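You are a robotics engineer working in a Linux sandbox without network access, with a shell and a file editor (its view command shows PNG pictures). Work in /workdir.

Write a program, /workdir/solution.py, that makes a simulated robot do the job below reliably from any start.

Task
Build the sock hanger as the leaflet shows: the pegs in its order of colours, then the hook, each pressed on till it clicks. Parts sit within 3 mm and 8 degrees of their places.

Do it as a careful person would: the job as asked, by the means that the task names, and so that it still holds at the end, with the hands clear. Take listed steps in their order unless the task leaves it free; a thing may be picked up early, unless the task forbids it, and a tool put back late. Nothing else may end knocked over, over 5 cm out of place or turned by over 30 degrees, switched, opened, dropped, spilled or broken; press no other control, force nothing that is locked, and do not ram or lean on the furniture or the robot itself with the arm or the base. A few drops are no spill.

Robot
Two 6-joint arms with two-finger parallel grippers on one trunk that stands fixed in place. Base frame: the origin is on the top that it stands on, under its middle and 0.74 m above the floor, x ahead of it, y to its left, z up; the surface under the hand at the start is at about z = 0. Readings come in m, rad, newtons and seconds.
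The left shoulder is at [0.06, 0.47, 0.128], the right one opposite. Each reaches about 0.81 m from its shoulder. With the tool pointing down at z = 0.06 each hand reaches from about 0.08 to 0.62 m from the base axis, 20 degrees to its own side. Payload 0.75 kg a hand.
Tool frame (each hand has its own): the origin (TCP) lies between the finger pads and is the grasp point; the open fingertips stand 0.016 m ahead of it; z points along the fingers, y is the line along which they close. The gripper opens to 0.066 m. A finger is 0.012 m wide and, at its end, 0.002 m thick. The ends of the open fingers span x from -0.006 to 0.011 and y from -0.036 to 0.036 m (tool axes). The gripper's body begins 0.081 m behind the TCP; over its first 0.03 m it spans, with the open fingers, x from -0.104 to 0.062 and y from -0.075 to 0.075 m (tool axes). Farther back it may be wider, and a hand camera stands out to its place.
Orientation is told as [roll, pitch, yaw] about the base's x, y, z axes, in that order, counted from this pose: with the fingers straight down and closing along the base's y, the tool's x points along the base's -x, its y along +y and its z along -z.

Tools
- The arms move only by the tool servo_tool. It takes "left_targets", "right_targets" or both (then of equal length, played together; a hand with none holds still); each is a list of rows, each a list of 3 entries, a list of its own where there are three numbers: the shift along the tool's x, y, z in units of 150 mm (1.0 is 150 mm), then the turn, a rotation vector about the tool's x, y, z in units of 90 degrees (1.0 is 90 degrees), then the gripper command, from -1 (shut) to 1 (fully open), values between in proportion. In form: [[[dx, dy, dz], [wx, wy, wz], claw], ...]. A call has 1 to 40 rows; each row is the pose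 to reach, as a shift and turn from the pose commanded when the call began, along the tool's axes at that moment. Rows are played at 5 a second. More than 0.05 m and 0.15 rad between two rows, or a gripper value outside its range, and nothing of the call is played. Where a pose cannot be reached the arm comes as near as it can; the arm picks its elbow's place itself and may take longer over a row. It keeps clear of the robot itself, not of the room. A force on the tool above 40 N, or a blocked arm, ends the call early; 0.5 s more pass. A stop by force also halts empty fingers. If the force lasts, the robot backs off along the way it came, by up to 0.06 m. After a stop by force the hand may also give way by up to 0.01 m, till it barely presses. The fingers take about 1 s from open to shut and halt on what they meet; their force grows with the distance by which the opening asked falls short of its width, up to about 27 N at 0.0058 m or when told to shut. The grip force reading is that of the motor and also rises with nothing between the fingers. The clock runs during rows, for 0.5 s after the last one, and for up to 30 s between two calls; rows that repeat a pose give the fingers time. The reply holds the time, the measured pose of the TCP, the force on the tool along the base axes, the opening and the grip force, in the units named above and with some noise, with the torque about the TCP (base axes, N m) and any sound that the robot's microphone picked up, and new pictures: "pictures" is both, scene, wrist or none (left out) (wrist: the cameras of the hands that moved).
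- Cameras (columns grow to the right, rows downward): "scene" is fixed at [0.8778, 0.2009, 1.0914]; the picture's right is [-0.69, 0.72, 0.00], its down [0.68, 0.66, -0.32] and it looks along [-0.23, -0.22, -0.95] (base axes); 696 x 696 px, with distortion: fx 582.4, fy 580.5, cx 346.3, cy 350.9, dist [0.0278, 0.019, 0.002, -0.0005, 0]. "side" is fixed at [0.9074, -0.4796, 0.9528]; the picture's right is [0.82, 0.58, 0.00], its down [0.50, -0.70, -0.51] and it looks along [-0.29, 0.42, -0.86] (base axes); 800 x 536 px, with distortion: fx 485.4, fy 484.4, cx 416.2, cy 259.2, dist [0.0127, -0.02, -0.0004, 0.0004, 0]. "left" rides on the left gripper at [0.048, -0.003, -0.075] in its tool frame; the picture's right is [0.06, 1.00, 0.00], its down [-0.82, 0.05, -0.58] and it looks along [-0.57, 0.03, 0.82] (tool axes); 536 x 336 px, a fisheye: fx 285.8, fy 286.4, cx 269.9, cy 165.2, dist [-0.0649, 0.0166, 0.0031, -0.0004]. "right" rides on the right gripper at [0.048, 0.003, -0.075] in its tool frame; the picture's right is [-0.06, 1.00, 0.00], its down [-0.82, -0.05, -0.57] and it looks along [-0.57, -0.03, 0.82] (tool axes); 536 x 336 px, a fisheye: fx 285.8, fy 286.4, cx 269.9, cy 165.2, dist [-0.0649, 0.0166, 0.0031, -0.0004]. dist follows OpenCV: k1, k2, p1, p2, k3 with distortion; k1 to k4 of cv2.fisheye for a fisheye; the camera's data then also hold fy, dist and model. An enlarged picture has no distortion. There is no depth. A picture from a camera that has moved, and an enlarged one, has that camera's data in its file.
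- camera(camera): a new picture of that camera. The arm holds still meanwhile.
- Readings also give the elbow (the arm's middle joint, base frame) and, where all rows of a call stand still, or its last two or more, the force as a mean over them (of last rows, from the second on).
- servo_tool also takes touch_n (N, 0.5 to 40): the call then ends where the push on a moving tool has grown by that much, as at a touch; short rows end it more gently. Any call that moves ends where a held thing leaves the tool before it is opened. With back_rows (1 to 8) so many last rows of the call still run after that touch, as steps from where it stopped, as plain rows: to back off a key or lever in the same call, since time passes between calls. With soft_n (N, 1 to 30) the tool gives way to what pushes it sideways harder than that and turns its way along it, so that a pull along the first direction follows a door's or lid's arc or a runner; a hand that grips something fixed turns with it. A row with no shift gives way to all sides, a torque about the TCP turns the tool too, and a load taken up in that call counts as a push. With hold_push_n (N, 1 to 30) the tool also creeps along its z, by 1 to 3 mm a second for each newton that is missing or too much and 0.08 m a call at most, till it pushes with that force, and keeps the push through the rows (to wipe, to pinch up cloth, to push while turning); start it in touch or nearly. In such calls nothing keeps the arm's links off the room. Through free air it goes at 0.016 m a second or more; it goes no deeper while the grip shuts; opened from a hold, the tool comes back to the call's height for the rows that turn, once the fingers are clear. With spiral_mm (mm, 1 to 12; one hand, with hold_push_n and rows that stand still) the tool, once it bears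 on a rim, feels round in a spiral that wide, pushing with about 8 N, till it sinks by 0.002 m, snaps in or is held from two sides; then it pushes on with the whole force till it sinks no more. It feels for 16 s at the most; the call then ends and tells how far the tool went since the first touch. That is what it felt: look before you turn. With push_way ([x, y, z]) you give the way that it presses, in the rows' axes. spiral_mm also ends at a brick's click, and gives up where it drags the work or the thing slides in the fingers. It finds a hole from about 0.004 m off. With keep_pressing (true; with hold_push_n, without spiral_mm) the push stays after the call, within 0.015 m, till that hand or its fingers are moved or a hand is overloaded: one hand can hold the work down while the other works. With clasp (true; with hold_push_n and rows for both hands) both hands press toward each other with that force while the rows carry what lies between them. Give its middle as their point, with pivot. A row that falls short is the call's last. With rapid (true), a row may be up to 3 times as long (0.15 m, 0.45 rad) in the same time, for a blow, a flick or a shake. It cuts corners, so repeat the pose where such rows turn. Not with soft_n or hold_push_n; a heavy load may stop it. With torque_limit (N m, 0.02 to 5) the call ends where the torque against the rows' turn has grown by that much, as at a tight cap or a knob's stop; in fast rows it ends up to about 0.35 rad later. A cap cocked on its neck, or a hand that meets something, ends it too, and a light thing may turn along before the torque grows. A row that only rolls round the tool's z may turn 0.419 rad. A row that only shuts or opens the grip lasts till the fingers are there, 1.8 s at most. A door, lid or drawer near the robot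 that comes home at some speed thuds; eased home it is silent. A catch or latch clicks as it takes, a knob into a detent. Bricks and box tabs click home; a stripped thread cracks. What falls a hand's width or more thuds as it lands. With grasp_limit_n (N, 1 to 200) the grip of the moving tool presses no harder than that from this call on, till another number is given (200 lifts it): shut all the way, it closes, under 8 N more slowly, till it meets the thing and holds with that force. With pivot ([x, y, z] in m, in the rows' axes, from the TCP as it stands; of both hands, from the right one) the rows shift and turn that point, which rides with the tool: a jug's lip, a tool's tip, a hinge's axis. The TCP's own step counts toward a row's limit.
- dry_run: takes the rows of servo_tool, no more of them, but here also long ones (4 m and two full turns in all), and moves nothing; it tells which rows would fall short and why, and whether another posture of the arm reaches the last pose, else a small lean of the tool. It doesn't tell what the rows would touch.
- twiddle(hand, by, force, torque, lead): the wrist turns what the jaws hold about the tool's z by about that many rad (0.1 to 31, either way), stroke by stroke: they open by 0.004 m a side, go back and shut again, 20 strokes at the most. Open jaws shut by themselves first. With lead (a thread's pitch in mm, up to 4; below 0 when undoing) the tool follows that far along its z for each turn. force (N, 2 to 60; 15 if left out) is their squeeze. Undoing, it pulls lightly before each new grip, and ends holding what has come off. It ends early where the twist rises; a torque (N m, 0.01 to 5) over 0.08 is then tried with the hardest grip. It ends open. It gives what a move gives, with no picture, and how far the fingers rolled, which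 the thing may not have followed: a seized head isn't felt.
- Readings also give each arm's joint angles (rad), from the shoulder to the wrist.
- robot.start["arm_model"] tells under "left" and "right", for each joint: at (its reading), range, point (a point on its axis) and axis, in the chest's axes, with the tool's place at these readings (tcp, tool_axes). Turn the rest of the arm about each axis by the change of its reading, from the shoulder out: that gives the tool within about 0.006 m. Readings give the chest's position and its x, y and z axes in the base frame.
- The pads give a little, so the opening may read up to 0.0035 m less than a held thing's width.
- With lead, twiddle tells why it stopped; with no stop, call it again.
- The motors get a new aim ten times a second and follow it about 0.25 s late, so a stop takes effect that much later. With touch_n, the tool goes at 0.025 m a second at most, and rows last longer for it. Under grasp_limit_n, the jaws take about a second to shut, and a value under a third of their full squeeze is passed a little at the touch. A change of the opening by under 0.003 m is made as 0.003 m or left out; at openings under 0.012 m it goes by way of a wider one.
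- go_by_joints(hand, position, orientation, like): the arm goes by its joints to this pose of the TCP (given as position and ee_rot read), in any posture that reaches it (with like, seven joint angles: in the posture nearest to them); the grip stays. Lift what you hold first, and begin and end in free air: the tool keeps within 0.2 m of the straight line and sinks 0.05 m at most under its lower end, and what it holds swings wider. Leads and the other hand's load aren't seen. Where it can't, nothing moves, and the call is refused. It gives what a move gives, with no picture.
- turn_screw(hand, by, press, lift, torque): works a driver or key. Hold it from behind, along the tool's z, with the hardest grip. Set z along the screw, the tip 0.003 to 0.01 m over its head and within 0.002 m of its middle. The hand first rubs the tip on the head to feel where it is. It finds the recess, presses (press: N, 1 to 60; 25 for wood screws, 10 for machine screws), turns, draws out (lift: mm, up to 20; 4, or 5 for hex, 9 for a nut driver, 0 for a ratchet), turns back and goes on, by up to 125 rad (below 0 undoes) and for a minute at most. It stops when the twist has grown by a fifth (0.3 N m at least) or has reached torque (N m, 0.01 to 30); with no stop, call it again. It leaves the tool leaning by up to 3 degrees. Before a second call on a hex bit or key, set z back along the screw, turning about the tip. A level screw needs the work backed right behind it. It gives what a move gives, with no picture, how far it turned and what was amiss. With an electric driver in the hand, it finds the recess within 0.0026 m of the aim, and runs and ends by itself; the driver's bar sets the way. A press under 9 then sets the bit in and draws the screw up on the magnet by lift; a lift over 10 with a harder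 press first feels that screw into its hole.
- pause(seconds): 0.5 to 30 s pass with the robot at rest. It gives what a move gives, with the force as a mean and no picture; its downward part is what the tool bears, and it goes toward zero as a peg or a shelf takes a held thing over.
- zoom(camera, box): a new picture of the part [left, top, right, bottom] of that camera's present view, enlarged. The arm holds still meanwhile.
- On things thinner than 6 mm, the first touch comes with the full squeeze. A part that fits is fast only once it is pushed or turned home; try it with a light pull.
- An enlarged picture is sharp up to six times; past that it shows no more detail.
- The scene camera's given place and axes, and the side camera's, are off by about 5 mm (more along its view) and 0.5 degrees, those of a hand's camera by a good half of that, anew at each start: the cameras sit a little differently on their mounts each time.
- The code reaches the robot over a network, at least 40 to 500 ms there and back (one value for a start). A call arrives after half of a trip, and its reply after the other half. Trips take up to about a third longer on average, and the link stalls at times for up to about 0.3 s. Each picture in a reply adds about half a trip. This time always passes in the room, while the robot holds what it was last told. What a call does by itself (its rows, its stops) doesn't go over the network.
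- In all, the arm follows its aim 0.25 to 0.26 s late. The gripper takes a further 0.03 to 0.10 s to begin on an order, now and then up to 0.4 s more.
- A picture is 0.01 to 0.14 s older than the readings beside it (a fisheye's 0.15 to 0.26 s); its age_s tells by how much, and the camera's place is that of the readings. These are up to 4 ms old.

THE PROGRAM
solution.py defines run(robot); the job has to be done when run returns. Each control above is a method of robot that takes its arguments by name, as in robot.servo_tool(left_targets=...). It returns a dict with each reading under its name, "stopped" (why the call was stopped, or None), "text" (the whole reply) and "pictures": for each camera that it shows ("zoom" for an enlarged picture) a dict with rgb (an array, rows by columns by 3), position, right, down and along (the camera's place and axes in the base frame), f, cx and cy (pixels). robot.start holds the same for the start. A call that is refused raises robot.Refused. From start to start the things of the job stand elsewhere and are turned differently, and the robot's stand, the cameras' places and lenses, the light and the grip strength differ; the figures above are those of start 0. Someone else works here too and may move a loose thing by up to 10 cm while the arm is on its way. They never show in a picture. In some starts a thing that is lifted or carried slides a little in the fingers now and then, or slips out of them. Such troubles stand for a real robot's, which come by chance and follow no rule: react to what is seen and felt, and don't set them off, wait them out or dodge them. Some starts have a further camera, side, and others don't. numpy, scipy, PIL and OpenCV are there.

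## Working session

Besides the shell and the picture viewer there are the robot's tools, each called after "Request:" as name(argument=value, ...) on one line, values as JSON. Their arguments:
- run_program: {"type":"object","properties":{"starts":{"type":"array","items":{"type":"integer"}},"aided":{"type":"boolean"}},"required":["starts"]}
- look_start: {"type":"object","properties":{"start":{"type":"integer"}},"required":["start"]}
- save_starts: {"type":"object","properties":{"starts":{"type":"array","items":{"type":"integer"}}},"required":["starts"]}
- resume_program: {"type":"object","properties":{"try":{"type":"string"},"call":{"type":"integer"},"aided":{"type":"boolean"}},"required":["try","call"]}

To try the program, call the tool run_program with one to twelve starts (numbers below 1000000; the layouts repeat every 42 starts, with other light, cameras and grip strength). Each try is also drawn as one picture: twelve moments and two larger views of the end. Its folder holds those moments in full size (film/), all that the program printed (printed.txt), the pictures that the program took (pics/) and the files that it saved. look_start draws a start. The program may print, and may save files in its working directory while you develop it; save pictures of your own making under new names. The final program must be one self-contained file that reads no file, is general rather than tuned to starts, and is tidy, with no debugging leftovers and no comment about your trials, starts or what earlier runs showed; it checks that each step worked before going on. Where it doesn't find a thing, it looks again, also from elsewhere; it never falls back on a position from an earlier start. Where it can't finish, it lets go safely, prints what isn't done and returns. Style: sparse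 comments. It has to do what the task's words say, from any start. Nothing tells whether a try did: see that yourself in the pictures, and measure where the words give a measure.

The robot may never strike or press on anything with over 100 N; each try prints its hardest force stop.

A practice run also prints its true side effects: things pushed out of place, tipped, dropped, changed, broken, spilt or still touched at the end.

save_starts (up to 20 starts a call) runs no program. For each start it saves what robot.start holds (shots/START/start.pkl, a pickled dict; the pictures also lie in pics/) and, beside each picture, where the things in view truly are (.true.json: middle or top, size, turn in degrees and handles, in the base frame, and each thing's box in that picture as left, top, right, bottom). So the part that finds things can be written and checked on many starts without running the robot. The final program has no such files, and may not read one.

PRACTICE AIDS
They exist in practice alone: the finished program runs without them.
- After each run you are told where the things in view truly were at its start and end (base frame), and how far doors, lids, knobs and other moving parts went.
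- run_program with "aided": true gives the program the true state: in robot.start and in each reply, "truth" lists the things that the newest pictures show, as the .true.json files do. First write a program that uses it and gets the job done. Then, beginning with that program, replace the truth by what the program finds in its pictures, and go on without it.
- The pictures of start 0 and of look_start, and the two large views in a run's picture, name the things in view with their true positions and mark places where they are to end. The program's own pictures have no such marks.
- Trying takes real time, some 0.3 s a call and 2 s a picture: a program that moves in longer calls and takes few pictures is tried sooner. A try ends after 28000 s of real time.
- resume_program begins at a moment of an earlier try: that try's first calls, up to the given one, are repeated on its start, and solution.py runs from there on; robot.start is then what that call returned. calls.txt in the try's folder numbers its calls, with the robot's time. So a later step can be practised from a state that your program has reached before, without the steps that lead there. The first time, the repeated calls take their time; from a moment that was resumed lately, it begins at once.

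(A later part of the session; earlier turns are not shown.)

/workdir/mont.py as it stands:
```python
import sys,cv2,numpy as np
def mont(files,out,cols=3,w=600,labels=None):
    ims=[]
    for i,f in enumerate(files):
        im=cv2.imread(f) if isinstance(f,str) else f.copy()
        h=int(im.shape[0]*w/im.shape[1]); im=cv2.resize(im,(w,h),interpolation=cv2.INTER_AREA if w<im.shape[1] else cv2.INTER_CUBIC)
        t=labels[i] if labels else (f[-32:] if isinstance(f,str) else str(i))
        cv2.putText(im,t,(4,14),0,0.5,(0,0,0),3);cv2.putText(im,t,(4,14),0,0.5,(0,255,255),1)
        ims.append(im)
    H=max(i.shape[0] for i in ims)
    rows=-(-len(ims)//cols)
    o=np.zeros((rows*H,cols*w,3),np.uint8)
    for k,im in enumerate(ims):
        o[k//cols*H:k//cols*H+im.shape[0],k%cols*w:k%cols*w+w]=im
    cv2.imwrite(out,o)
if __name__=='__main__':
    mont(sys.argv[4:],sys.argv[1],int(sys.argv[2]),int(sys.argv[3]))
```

Request:
run_program(starts=[0], aided=true)

```text
start 0: the program crashed; ended at 4 s after 1 calls; force stops 0; side effects: none; picture: runs/004_start0/film.png
truly, at the start (base frame, m): sock hanger frame middle [0.475, 0.004, 0.009], turned 104.0 degrees; red sock peg middle [0.504, -0.274, 0.011], turned 78.0 degrees; orange sock peg middle [0.56, 0.389, 0.011], turned 106.0 degrees; yellow sock peg middle [0.612, -0.296, 0.011], turned 78.0 degrees; green sock peg middle [0.589, -0.404, 0.011], turned 78.0 degrees; teal sock peg middle [0.542, 0.451, 0.011], turned 106.0 degrees; blue sock peg middle [0.482, -0.382, 0.011], turned 78.0 degrees; purple sock peg middle [0.577, 0.326, 0.011], turned 106.0 degrees; hanger hook middle [0.45, 0.357, 0.01], turned 106.0 degrees; hanger leaflet middle [0.224, -0.029, 0.133], turned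 83.0 degrees; hanger peg tray middle [0.55, -0.34, 0.007], turned 78.0 degrees; hanger hook tray middle [0.505, 0.373, 0.007], turned 106.0 degrees
truly, at the end (base frame, m): sock hanger frame middle [0.475, 0.004, 0.009], turned 104.0 degrees; red sock peg middle [0.504, -0.274, 0.011], turned 78.0 degrees; orange sock peg middle [0.56, 0.389, 0.011], turned 106.0 degrees; yellow sock peg middle [0.612, -0.296, 0.011], turned 78.0 degrees; green sock peg middle [0.589, -0.404, 0.011], turned 78.0 degrees; teal sock peg middle [0.542, 0.451, 0.011], turned 106.0 degrees; blue sock peg middle [0.482, -0.382, 0.011], turned 78.0 degrees; purple sock peg middle [0.577, 0.326, 0.011], turned 106.0 degrees; hanger hook middle [0.45, 0.357, 0.01], turned 106.0 degrees; hanger hook tray middle [0.505, 0.373, 0.007], turned 106.0 degrees
[0.0658, 0.4731, 0.4341], 'right_position': [0.3273, -0.597, 0.2963], 'right_ee_rot': [0.009, 0.015, 0.004], 'right_force': [-2.4, 2.1, -2.4], 'right_wrist_torque': [-0.03, -0.03, -0.03], 'right_gripper_width': 0.066, 'right_gripper_force': 0.1, 'right_joint angles': [-0.445, -0.175, 0.0, 1.538, 0.0, 1.799, -0.449], 'right_elbow': [0.0659, -0.473, 0.434], "left joints allow a turn about the tool's z of": [2.443, -3.491], "right joints allow a turn about the tool's z of": [3.491, -2.443], 'chest position': [-0.0, 0.0002, 0.1279], 'chest axes': [[1.0, 0.0, 0.0], [0.0, 1.0, 0.0], [0.0, 0.0, 1.0]], 'truth': [{'name': 'sock hanger frame', 'centre': [0.475, 0.004, 0.009], 'size': [0.336, 0.093, 0.017], 'yaw': 104.0, 'tilt': 0, 'foot_top_z': [0.0, 0.017]}, {'name': 'red sock peg', 'centre': [0.504, -0.274, 0.011], 'size': [0.017, 0.074, 0.013], 'yaw': 78.0, 'tilt': 0, 'foot_top_z': [0.004, 0.017]}, {'name': 'orange sock peg', 'centre': [0.56,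 0.389, 0.011], 'size': [0.017, 0.074, 0.013], 'yaw': 106.0, 'tilt': 0, 'foot_top_z': [0.004, 0.017]}, {'name': 'yellow sock peg', 'centre': [0.612, -0.296, 0.011], 'size': [0.017, 0.074, 0.013], 'yaw': 78.0, 'tilt': 0, 'foot_top_z': [0.004, 0.017]}, {'name': 'green sock peg', 'centre': [0.589, -0.404, 0.011], 'size': [0.017, 0.074, 0.013], 'yaw': 78.0, 'tilt': 0, 'foot_top_z': [0.004, 0.017]}, {'name': 'teal sock peg', 'centre': [0.542, 0.451, 0.011], 'size': [0.017, 0.074, 0.013], 'yaw': 106.0, 'tilt': 0, 'foot_top_z': [0.004, 0.017]}, {'name': 'blue sock peg', 'centre': [0.482, -0.382, 0.011], 'size': [0.017, 0.074, 0.013], 'yaw': 78.0, 'tilt': 0, 'foot_top_z': [0.004, 0.017]}, {'name': 'purple sock peg', 'centre': [0.577, 0.326, 0.011], 'size': [0.017, 0.074, 0.013], 'yaw': 106.0, 'tilt': 0, 'foot_top_z': [0.004, 0.017]}, {'name': 'hanger hook', 'centre': [0.45, 0.357, 0.01], 'size': [0.061, 0.092, 0.015], 'yaw': 106.0, 'tilt': 0, 'foot_top_z': [0.002, 0.017]}, {'name': 'hanger hook tray', 'centre': [0.505, 0.373, 0.007], 'size': [0.22, 0.24, 0.014], 'yaw': 106.0, 'tilt': 0, 'foot_top_z': [0.0, 0.014]}]}
Traceback (most recent call last):
  File "solution.py", line 24, in run
    P=np.array(T[n]['centre']);u=proj(c,P)[0];k=w*c['f']/((P-c['position'])@c['along'])
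               ~^^^
KeyError: 'hanger leaflet'
```

```bash
cd /workdir; sed -i "s/^    T={.*/    T={t['name']:t for t in s['truth']}/; /print({k:v/d" solution.py; ls runs/004_start0 runs/004_start0/*; head -c 1500 runs/004_start0/printed.txt; cat runs/004_start0/calls.txt
```

```text
runs/004_start0/calls.txt
runs/004_start0/film.png
runs/004_start0/printed.txt
runs/004_start0/solution.py

runs/004_start0:
calls.txt
film
film.png
pics
printed.txt
solution.py

runs/004_start0/film:
00_0s.png
01_0s.png
02_0s.png
03_3s.png
04_3s.png
05_3s.png
06_3s.png
07_3s.png
08_3s.png
09_4s.png
10_4s.png
11_4s.png

runs/004_start0/pics:
000_left.json
000_left.png
000_right.json
000_right.png
000_scene.json
000_scene.png
000_side.json
000_side.png
001_left.json
001_left.png
001_right.json
001_right.png
001_scene.json
001_scene.png
time_s: 3.4
left_position: [0.3267, 0.6009, 0.2958]
left_ee_rot: [-0.007, 0.017, -0.002]
left_force: [-2.6, -1.0, -2.3]
left_wrist_torque: [0.03, -0.06, 0.05]
left_gripper_width: 0.066
left_gripper_force: 0.0
left_joint angles: [-0.454, -0.173, 0.0, 1.536, -0.002, 1.798, -0.457]
left_elbow: [0.0658, 0.4731, 0.4341]
right_position: [0.3273, -0.597, 0.2963]
right_ee_rot: [0.009, 0.015, 0.004]
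right_force: [-2.4, 2.1, -2.4]
right_wrist_torque: [-0.03, -0.03, -0.03]
right_gripper_width: 0.066
right_gripper_force: 0.1
right_joint angles: [-0.445, -0.175, 0.0, 1.538, 0.0, 1.799, -0.449]
right_elbow: [0.0659, -0.473, 0.434]
left joints allow a turn about the tool's z of: [2.443, -3.491]
right joints allow a turn about the tool's z of: [3.491, -2.443]
chest position: [-0.0, 0.0002, 0.1279]
chest axes: [[1.0, 0.0, 0.0], [0.0, 1.0, 0.0], [0.0, 0.0, 1.0]]
{'stopped': None, 'time_s': 3.4, 'left_position': [0.3267, 0.6009, 0.2958], 'left_ee_rot': [-0.007, 0.017, -0.002], 'left_force': [-2.6, -1.0, -2.3], 'left_wrist_torque': [0.03, -0.06, 0.05], 'left_gripper_width': 0.066, 'left_gripper_force': 0.0, 'left_joint angles': [-0.454, -0.173, 0.0, 1.536, -0.002, 1.798, -0.457], 'left_elbow': [0.0658, 0.4731, 0.4341], 'right_position': [0.3273, -0.597, 0.2963], 'right_ee_rot': [0.009, 0.015, 0.004], 'right_force': [-2.4, 2.1, -2.4], 'right_wrist_torque': [-0.03, -0.03, -0.03], 'right_gripper_width': 0.066, 'right_gripper_force': 0.1, 'right_joint angles': [-0.445, -0.175, 0.0, 1.538, 0.0, 1.7991 3.4 s servo_tool
```

Request:
run_program(starts=[0], aided=true)

```text
start 0: the program ran to its end; ended at 5 s after 13 calls; force stops 0; side effects: none; picture: runs/005_start0/film.png
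truly, at the start (base frame, m): sock hanger frame middle [0.475, 0.004, 0.009], turned 104.0 degrees; red sock peg middle [0.504, -0.274, 0.011], turned 78.0 degrees; orange sock peg middle [0.56, 0.389, 0.011], turned 106.0 degrees; yellow sock peg middle [0.612, -0.296, 0.011], turned 78.0 degrees; green sock peg middle [0.589, -0.404, 0.011], turned 78.0 degrees; teal sock peg middle [0.542, 0.451, 0.011], turned 106.0 degrees; blue sock peg middle [0.482, -0.382, 0.011], turned 78.0 degrees; purple sock peg middle [0.577, 0.326, 0.011], turned 106.0 degrees; hanger hook middle [0.45, 0.357, 0.01], turned 106.0 degrees; hanger leaflet middle [0.224, -0.029, 0.133], turned 83.0 degrees; hanger peg tray middle [0.55, -0.34, 0.007], turned 78.0 degrees; hanger hook tray middle [0.505, 0.373, 0.007], turned 106.0 degrees
truly, at the end (base frame, m): sock hanger frame middle [0.475, 0.004, 0.009], turned 104.0 degrees; red sock peg middle [0.504, -0.274, 0.011], turned 78.0 degrees; orange sock peg middle [0.56, 0.389, 0.011], turned 106.0 degrees; yellow sock peg middle [0.612, -0.296, 0.011], turned 78.0 degrees; green sock peg middle [0.589, -0.404, 0.011], turned 78.0 degrees; teal sock peg middle [0.542, 0.451, 0.011], turned 106.0 degrees; blue sock peg middle [0.482, -0.382, 0.011], turned 78.0 degrees; purple sock peg middle [0.577, 0.326, 0.011], turned 106.0 degrees; hanger hook middle [0.45, 0.357, 0.01], turned 106.0 degrees; hanger hook tray middle [0.505, 0.373, 0.007], turned 106.0 degrees
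 930.6, 'cy': 1869.4, 'age_s': 0.097, 'rgb': (696, 696, 3)}
12.46 times; it has an f, cx and cy of its own {'position': array([0.8778, 0.2009, 1.0914]), 'right': array([-0.6929,  0.721 ,  0.    ]), 'down': array([ 0.6826,  0.656 , -0.3222]), 'along': array([-0.2323, -0.2233, -0.9467]), 'f': 7253.8, 'cx': -2081.6, 'cy': -1390.1, 'age_s': 0.091, 'rgb': (696, 696, 3)}
10.87 times; it has an f, cx and cy of its own {'position': array([0.8778, 0.2009, 1.0914]), 'right': array([-0.6929,  0.721 ,  0.    ]), 'down': array([ 0.6826,  0.656 , -0.3222]), 'along': array([-0.2323, -0.2233, -0.9467]), 'f': 6330.1, 'cx': -2016.8, 'cy': -562.2, 'age_s': 0.098, 'rgb': (696, 696, 3)}
2.25 times; it has an f, cx and cy of its own {'position': array([ 0.9074, -0.4796,  0.9528]), 'right': array([0.8174, 0.5761, 0.    ]), 'down': array([ 0.4955, -0.7031, -0.5099]), 'along': array([-0.2938,  0.4168, -0.8602]), 'f': 1091.2, 'cx': 699.1, 'cy': 506.3, 'age_s': 0.079, 'rgb': (538, 800, 3)}
3.33 times; it has an f, cx and cy of its own {'position': array([ 0.9074, -0.4796,  0.9528]), 'right': array([0.8174, 0.5761, 0.    ]), 'down': array([ 0.4955, -0.7031, -0.5099]), 'along': array([-0.2938,  0.4168, -0.8602]), 'f': 1618.2, 'cx': 507.3, 'cy': 374.4, 'age_s': 0.103, 'rgb': (538, 800, 3)}
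10.54 times; it has an f, cx and cy of its own {'position': array([ 0.9074, -0.4796,  0.9528]), 'right': array([0.8174, 0.5761, 0.    ]), 'down': array([ 0.4955, -0.7031, -0.5099]), 'along': array([-0.2938,  0.4168, -0.8602]), 'f': 5113.8, 'cx': 744.1, 'cy': 603.2, 'age_s': 0.1, 'rgb': (538, 800, 3)}
11.18 times; it has an f, cx and cy of its own {'position': array([ 0.9074, -0.4796,  0.9528]), 'right': array([0.8174, 0.5761, 0.    ]), 'down': array([ 0.4955, -0.7031, -0.5099]), 'along': array([-0.2938,  0.4168, -0.8602]), 'f': 5427.3, 'cx': 1530.6, 'cy': -456.7, 'age_s': 0.084, 'rgb': (538, 800, 3)}
14.16 times; it has an f, cx and cy of its own {'position': array([ 0.9074, -0.4796,  0.9528]), 'right': array([0.8174, 0.5761, 0.    ]), 'down': array([ 0.4955, -0.7031, -0.5099]), 'along': array([-0.2938,  0.4168, -0.8602]), 'f': 6871.3, 'cx': -756.3, 'cy': 1914.3, 'age_s': 0.081, 'rgb': (538, 800, 3)}
11.96 times; it has an f, cx and cy of its own {'position': array([ 0.9074, -0.4796,  0.9528]), 'right': array([0.8174, 0.5761, 0.    ]), 'down': array([ 0.4955, -0.7031, -0.5099]), 'along': array([-0.2938,  0.4168, -0.8602]), 'f': 5803.3, 'cx': -81.3, 'cy': 1772.8, 'age_s': 0.098, 'rgb': (538, 800, 3)}
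```

```bash
cd /workdir; ls runs/005_start0/pics; python3 mont.py v/a.png 3 660 runs/005_start0/pics/00[2-7]_zoom.png;  python3 mont.py v/b.png 3 660 runs/005_start0/pics/00[89]_zoom.png runs/005_start0/pics/01*_zoom.png; python3 mont.py v/c.png 1 1300 runs/005_start0/pics/002_zoom.png
```

```text
000_left.json
000_left.png
000_right.json
000_right.png
000_scene.json
000_scene.png
000_side.json
000_side.png
001_left.json
001_left.png
001_right.json
001_right.png
001_scene.json
001_scene.png
002_zoom.json
002_zoom.png
003_zoom.json
003_zoom.png
004_zoom.json
004_zoom.png
005_zoom.json
005_zoom.png
006_zoom.json
006_zoom.png
007_zoom.json
007_zoom.png
008_zoom.json
008_zoom.png
009_zoom.json
009_zoom.png
010_zoom.json
010_zoom.png
011_zoom.json
011_zoom.png
012_zoom.json
012_zoom.png
013_zoom.json
013_zoom.png
```

View /workdir/v/a.png

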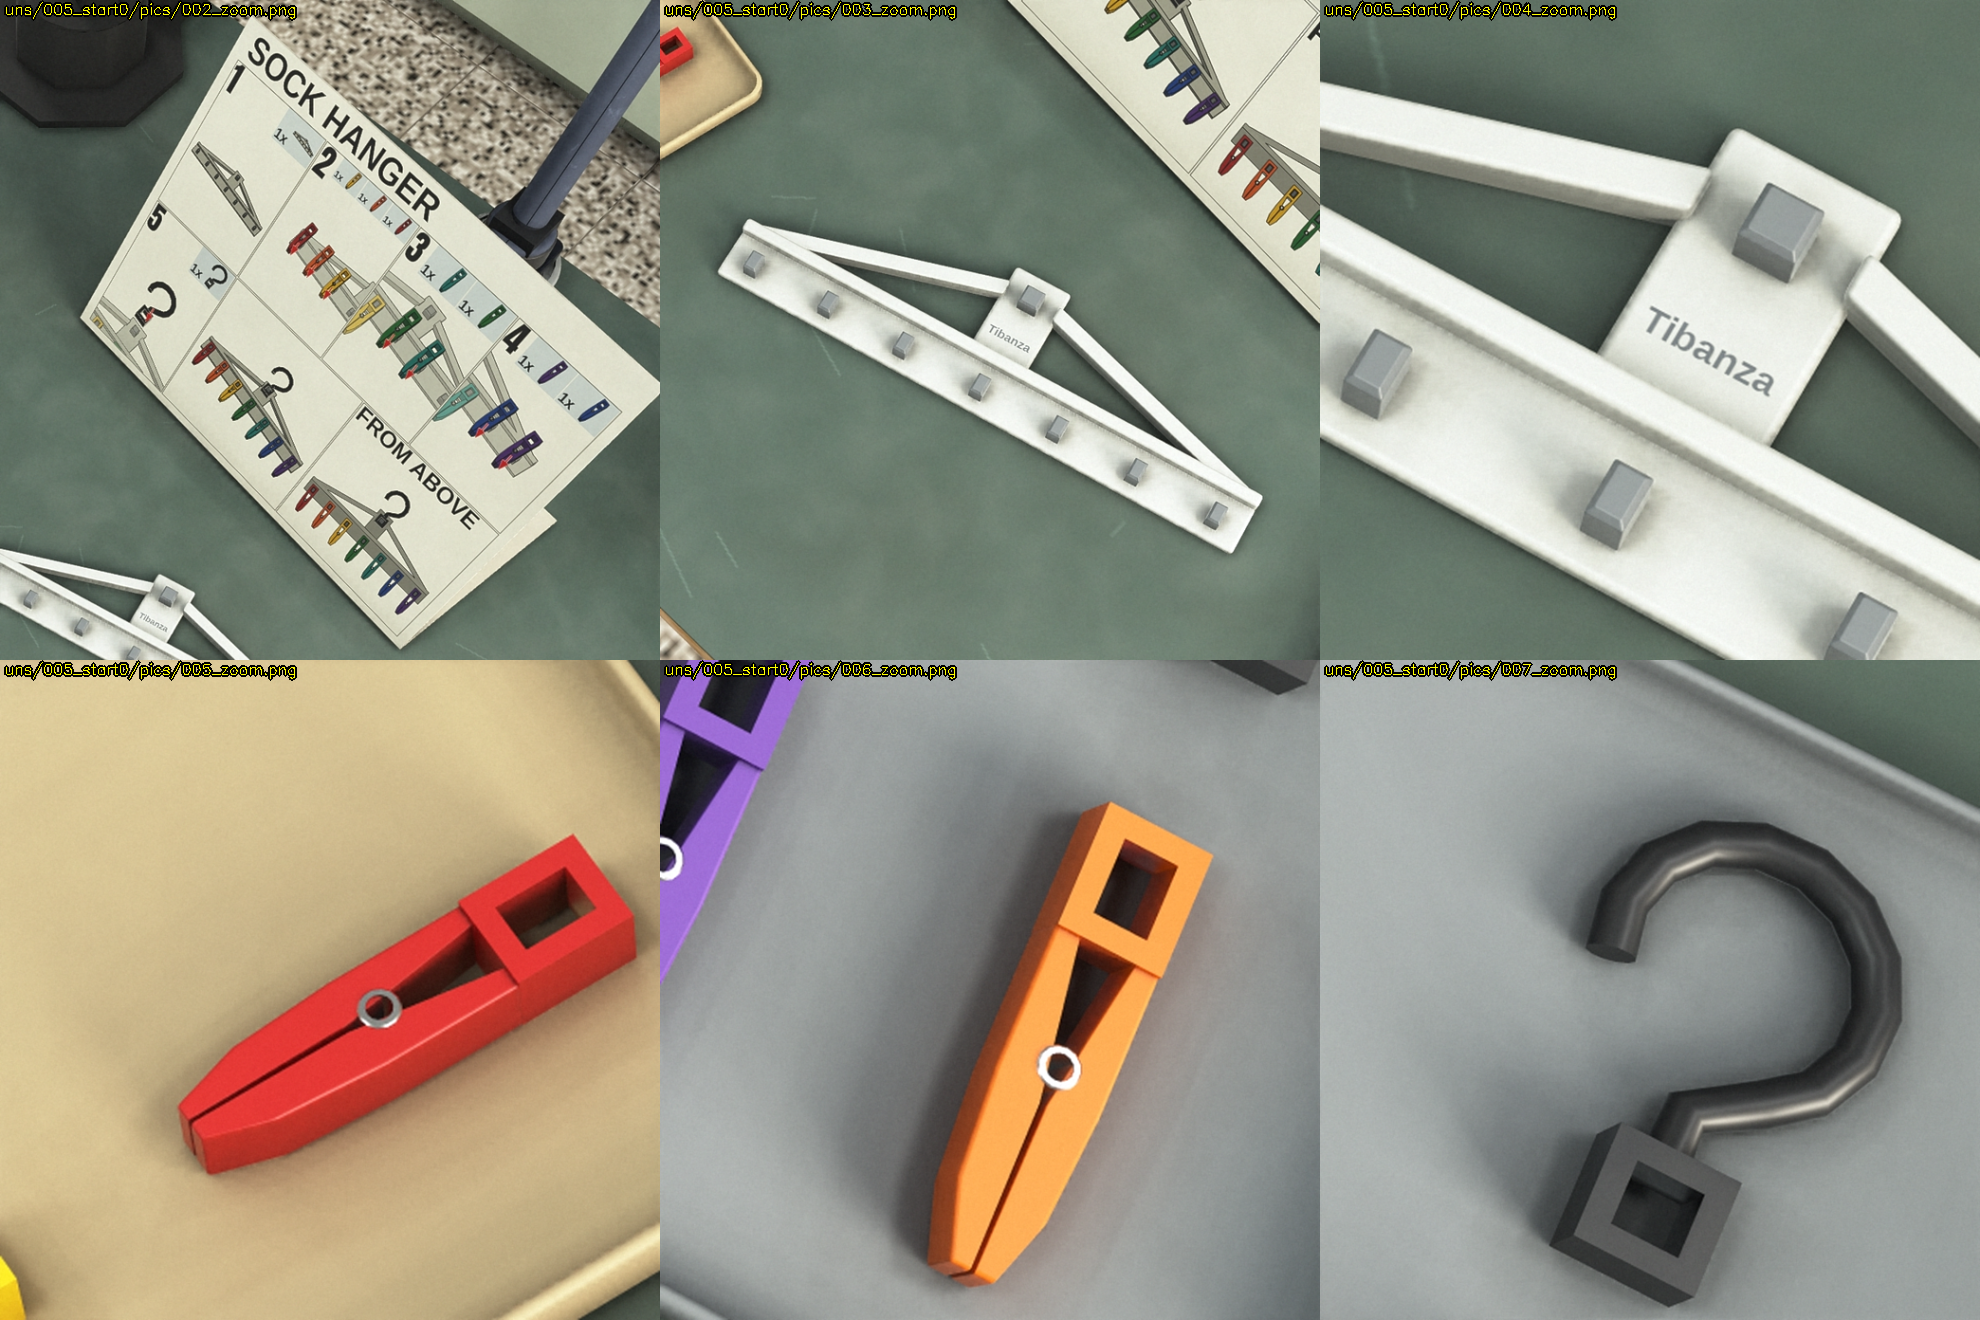

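View /workdir/v/b.png

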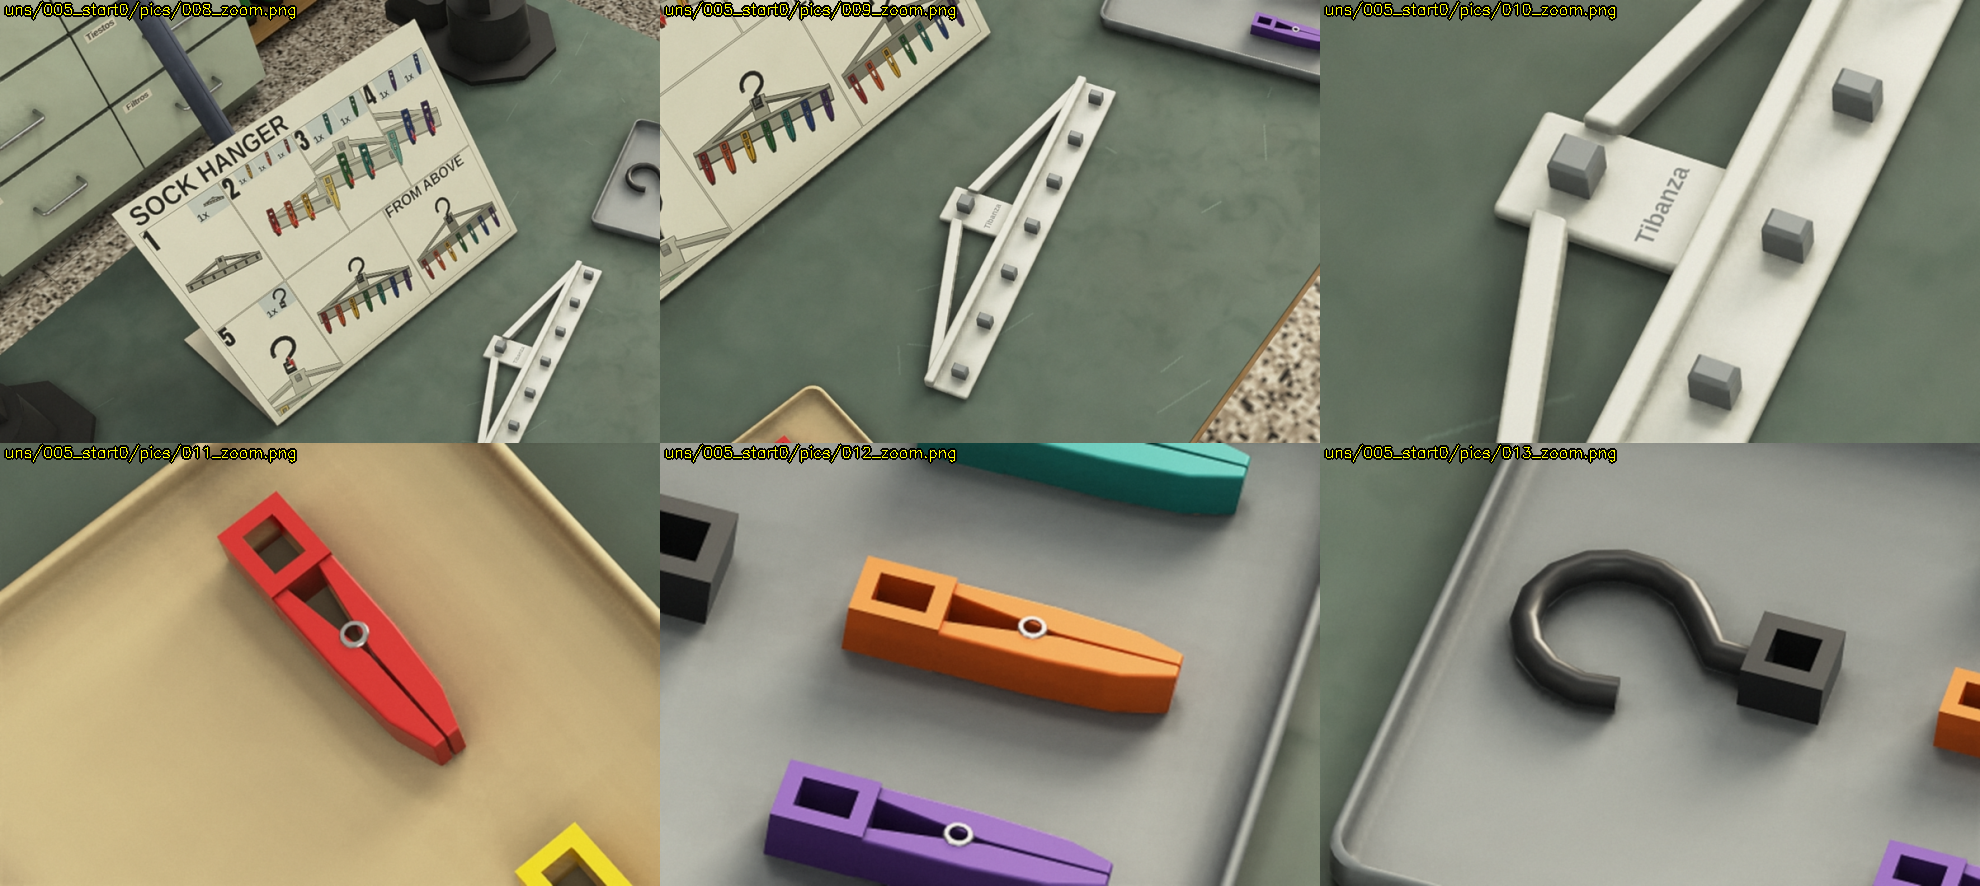

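View /workdir/runs/005_start0/film.png

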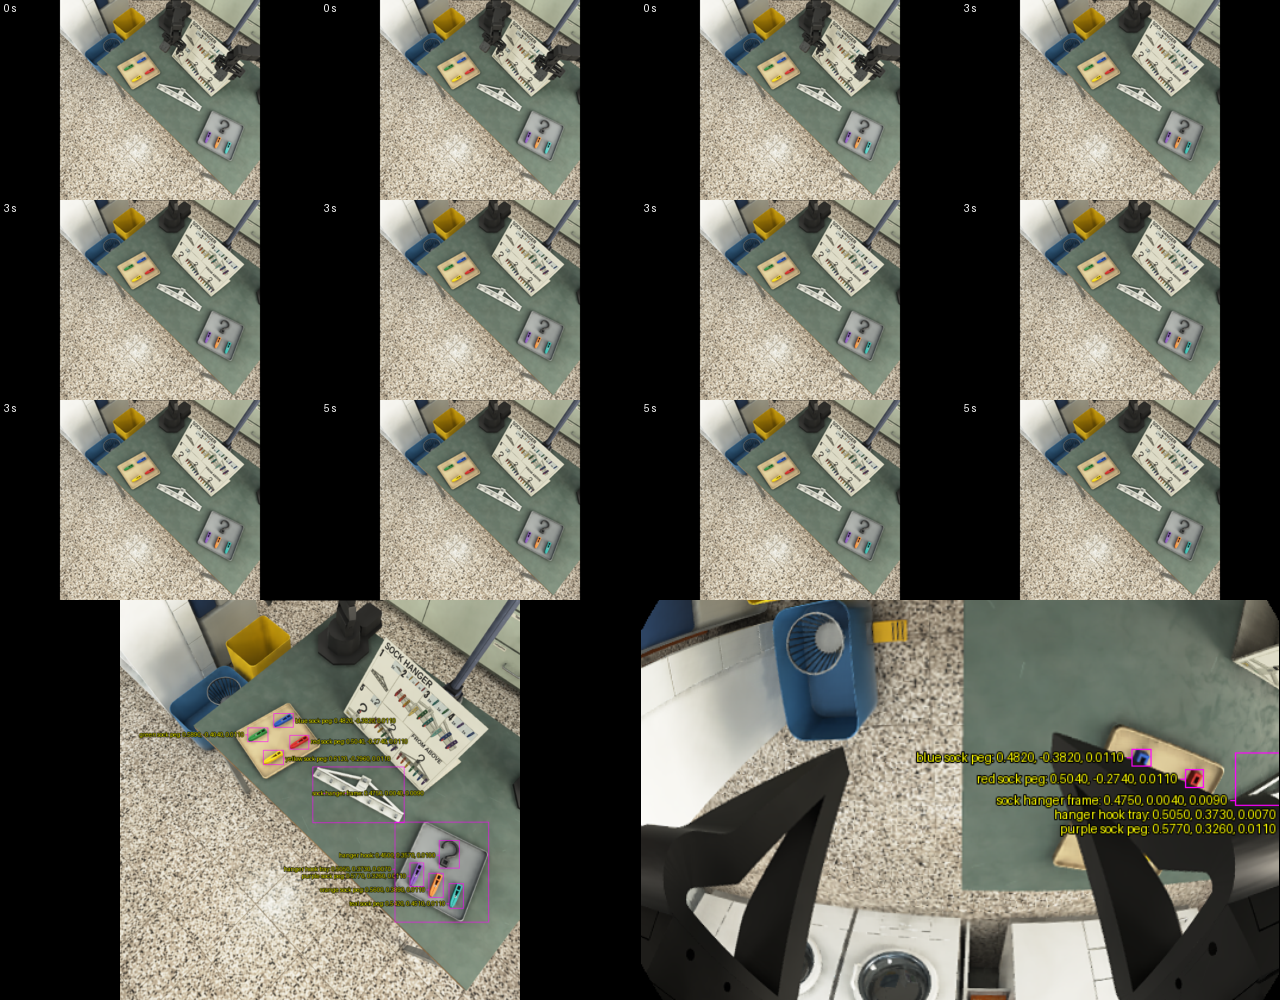

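```bash
cd /workdir; cat > dev.py <<'E'
import json,cv2,numpy as np,glob,pickle
from mont import mont
def load(f):
    f=f.replace('.png','').replace('.json','')
    c=json.load(open(f+'.json'))
    for k in('position','right','down','along','dist'):
        if k in c:c[k]=np.array(c[k])
    c['rgb']=cv2.imread(f+'.png')[:,:,::-1].copy()
    return c
def truth(s):
    T={}
    for f in glob.glob(f'shots/{s}/pics/*.true.json'):
        for t in json.load(open(f))['things']: T[t['name'].replace('sock ','').replace('hanger ','').replace(' peg','')]=t
    return T
def proj(c,P):
    d=P-c['position']; R=np.array([c['right'],c['down'],c['along']])
    q=d@R.T; x,y=q[...,0]/q[...,2],q[...,1]/q[...,2]
    return np.stack([c['cx']+c['f']*x,c['cy']+c.get('fy',c['f'])*y],-1)
def grid(c,o,yaw,z,xr,yr,res,step=0.005):
    xs=np.arange(xr[0],xr[1],res);ys=np.arange(yr[1],yr[0],-res)
    X,Y=np.meshgrid(xs,ys);a=np.radians(yaw)
    P=np.stack([o[0]+X*np.cos(a)-Y*np.sin(a),o[1]+X*np.sin(a)+Y*np.cos(a),0*X+z],-1)
    u=proj(c,P).astype(np.float32)
    im=cv2.remap(c['rgb'][:,:,::-1],u[...,0],u[...,1],cv2.INTER_CUBIC).copy()
    ov=im.copy()
    for x in np.arange(np.ceil(xr[0]/step)*step,xr[1],step):
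        i=int(round((x-xr[0])/res));cv2.line(ov,(i,0),(i,len(ys)),(255,255,0),1)
    for y in np.arange(np.ceil(yr[0]/step)*step,yr[1],step):
        i=int(round((yr[1]-y)/res));cv2.line(ov,(0,i),(len(xs),i),(255,255,0),1)
    im=cv2.addWeighted(im,0.75,ov,0.25,0)
    for x in np.arange(np.ceil(xr[0]/step/2)*step*2,xr[1],step*2):cv2.putText(im,'%d'%round(x*1000),(int((x-xr[0])/res),12),0,0.4,(0,0,0),1)
    for y in np.arange(np.ceil(yr[0]/step/2)*step*2,yr[1],step*2):cv2.putText(im,'%d'%round(y*1000),(0,int((yr[1]-y)/res)),0,0.4,(0,0,0),1)
    return im
E
python3 - <<'E'
from dev import *
d='runs/005_start0/pics/'
a=grid(load(d+'005_zoom'),(0.504,-0.274),-12,0.016,(-.05,.05),(-.025,.025),0.0001)
b=grid(load(d+'006_zoom'),(0.56,0.389),16,0.016,(-.05,.05),(-.025,.025),0.0001)
c=grid(load(d+'007_zoom'),(0.45,0.357),16,0.017,(-.04,.06),(-.035,.045),0.0001)
e=grid(load(d+'004_zoom'),(0.475,0.004),104,0.017,(-.04,.06),(-.045,.055),0.0001)
f=grid(load(d+'003_zoom'),(0.475,0.004),104,0.005,(-.2,.2),(-.06,.06),0.0002,0.01)
o=np.zeros((2100,2000,3),np.uint8)
o[:500,:1000]=a[:500,:1000];o[:500,1000:]=b[:500,:1000];o[500:1300,:1000]=c[:800,:1000];o[500:1500,1000:]=e[:1000,:1000];o[1500:]=f[:600,:2000]
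cv2.imwrite('v/a.png',o)
for s in range(42):
    T=truth(s);F=T['frame'];L=T['leaflet']
    a=np.radians(F['yaw']-90);u=np.array([np.cos(a),np.sin(a)]);v=np.array([-u[1],u[0]])
    b=np.radians(L['yaw']-90);n=np.array([np.cos(b),np.sin(b)])
    c=np.array(F['centre'][:2]);gap=(c-0.0465*u-L['centre'][:2])@n-0.0965
    out=[]
    for k in list(range(-3,4))+['h']:
        p=c+0.032*u+k*0.05*v if k!='h' else c-0.034*u
        r=[]
        for sg in(-1,1):
            th=99
            for t in range(0,70):
                w=np.r_[p-0.21*np.sin(np.radians(t))*u,0.012+0.21*np.cos(np.radians(t))]
                if np.linalg.norm(w-[0.06,0.47*sg,0.128])<0.59: th=t;break
            r.append(th)
        out.append('%2d/%2d'%tuple(r))
    print(s,'gap %.3f'%gap,' '.join(out))
E
```

```text
0 gap 0.105  2/99  8/99 16/99 25/36 38/ 8 59/ 0 99/ 0  7/19
1 gap 0.100  0/99  0/99  5/99 14/33 25/ 1 40/ 0 99/ 0  0/17
2 gap 0.152  0/99  5/99 18/51 35/28 99/12 99/ 1 99/ 0 17/10
3 gap 0.122  0/54  8/35 36/22 99/12 99/ 4 99/ 0 99/ 0 99/ 0
4 gap 0.094  0/99  2/45 21/26 53/13 99/ 3 99/ 0 99/ 0 32/ 0
5 gap 0.085  0/40  5/21 30/ 8 99/ 0 99/ 0 99/ 0 99/ 0 99/ 0
6 gap 0.082  0/99  0/43 10/27 41/15 99/ 5 99/ 0 99/ 0 23/ 0
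7 gap 0.106  3/99  9/99 17/48 27/ 6 40/ 0 64/ 0 99/ 0  9/ 0
8 gap 0.103  0/99  8/99 17/99 30/26 48/ 6 99/ 0 99/ 0 12/ 9
9 gap 0.107  9/99 21/36 38/14 99/ 0 99/ 0 99/ 0 99/ 0 41/ 0
10 gap 0.113  0/99  0/99  5/57 20/29 42/13 99/ 0 99/ 0  3/12
11 gap 0.105  0/99  0/99 10/43 26/21 52/ 6 99/ 0 99/ 0  8/ 3
12 gap 0.148  4/99 11/99 20/99 33/27 51/ 6 99/ 0 99/ 0 15/10
13 gap 0.117  0/99  3/99 11/99 21/24 34/ 0 55/ 0 99/ 0  3/ 7
14 gap 0.135  6/99 13/99 22/99 33/30 50/ 7 99/ 0 99/ 0 15/12
15 gap 0.094  0/37  0/22  8/11 99/ 2 99/ 0 99/ 0 99/ 0 99/ 0
16 gap 0.123  0/99  5/99 11/99 20/29 31/ 0 47/ 0 99/ 0  2/13
17 gap 0.099  0/99  0/41  5/24 34/11 99/ 1 99/ 0 99/ 0 17/ 0
18 gap 0.103  0/99  0/99 10/99 24/40 45/21 99/ 7 99/ 0  6/21
19 gap 0.084  0/99  0/99  1/99 13/35 30/14 57/ 0 99/ 0  0/17
20 gap 0.102  0/60  0/36  1/23 37/12 99/ 4 99/ 0 99/ 0 21/ 0
21 gap 0.087  0/58  0/26  5/ 7 30/ 0 99/ 0 99/ 0 99/ 0 13/ 0
22 gap 0.132  4/99 16/49 33/26 64/10 99/ 0 99/ 0 99/ 0 37/ 0
23 gap 0.110  0/99  0/61  4/40 34/28 99/19 99/12 99/ 7 17/10
24 gap 0.145  0/99  0/99  9/99 25/37 50/20 99/ 8 99/ 0  8/18
25 gap 0.125  0/99  0/99  6/99 22/37 46/21 99/ 9 99/ 0  5/19
26 gap 0.147  0/99  0/49 11/32 44/21 99/12 99/ 4 99/ 0 26/ 3
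27 gap 0.097  0/99  0/99  3/40 22/23 58/10 99/ 0 99/ 0  5/ 5
28 gap 0.093  0/67  0/40  0/27 35/16 99/ 8 99/ 2 99/ 0 19/ 0
29 gap 0.102  0/52  0/33 15/21 99/12 99/ 5 99/ 0 99/ 0 99/ 0
30 gap 0.096  0/99  5/56 19/25 38/ 7 99/ 0 99/ 0 99/ 0 19/ 0
31 gap 0.055  0/99  0/99  0/43  4/13 21/ 0 47/ 0 99/ 0  0/ 0
32 gap 0.144  3/99 12/99 23/50 38/22 66/ 5 99/ 0 99/ 0 19/ 5
33 gap 0.081  0/66  0/26 11/ 6 35/ 0 99/ 0 99/ 0 99/ 0 18/ 0
34 gap 0.108  0/99  0/48  1/27 24/13 99/ 2 99/ 0 99/ 0  7/ 0
35 gap 0.126  0/99  0/99 11/39 29/19 60/ 5 99/ 0 99/ 0 11/ 1
36 gap 0.103  0/99  0/99  8/41 22/17 44/ 1 99/ 0 99/ 0  5/ 0
37 gap 0.121  7/99 13/99 21/99 31/30 46/ 4 99/ 0 99/ 0 13/13
38 gap 0.100  0/99  0/59  2/36 27/23 99/13 99/ 5 99/ 0 10/ 5
39 gap 0.106  0/99  0/99  5/34 21/14 46/ 0 99/ 0 99/ 0  4/ 0
40 gap 0.119  0/99  0/99 13/46 32/26 99/12 99/ 1 99/ 0 14/ 8
41 gap 0.121  1/99 13/99 27/34 48/15 99/ 2 99/ 0 99/ 0 28/ 0
```

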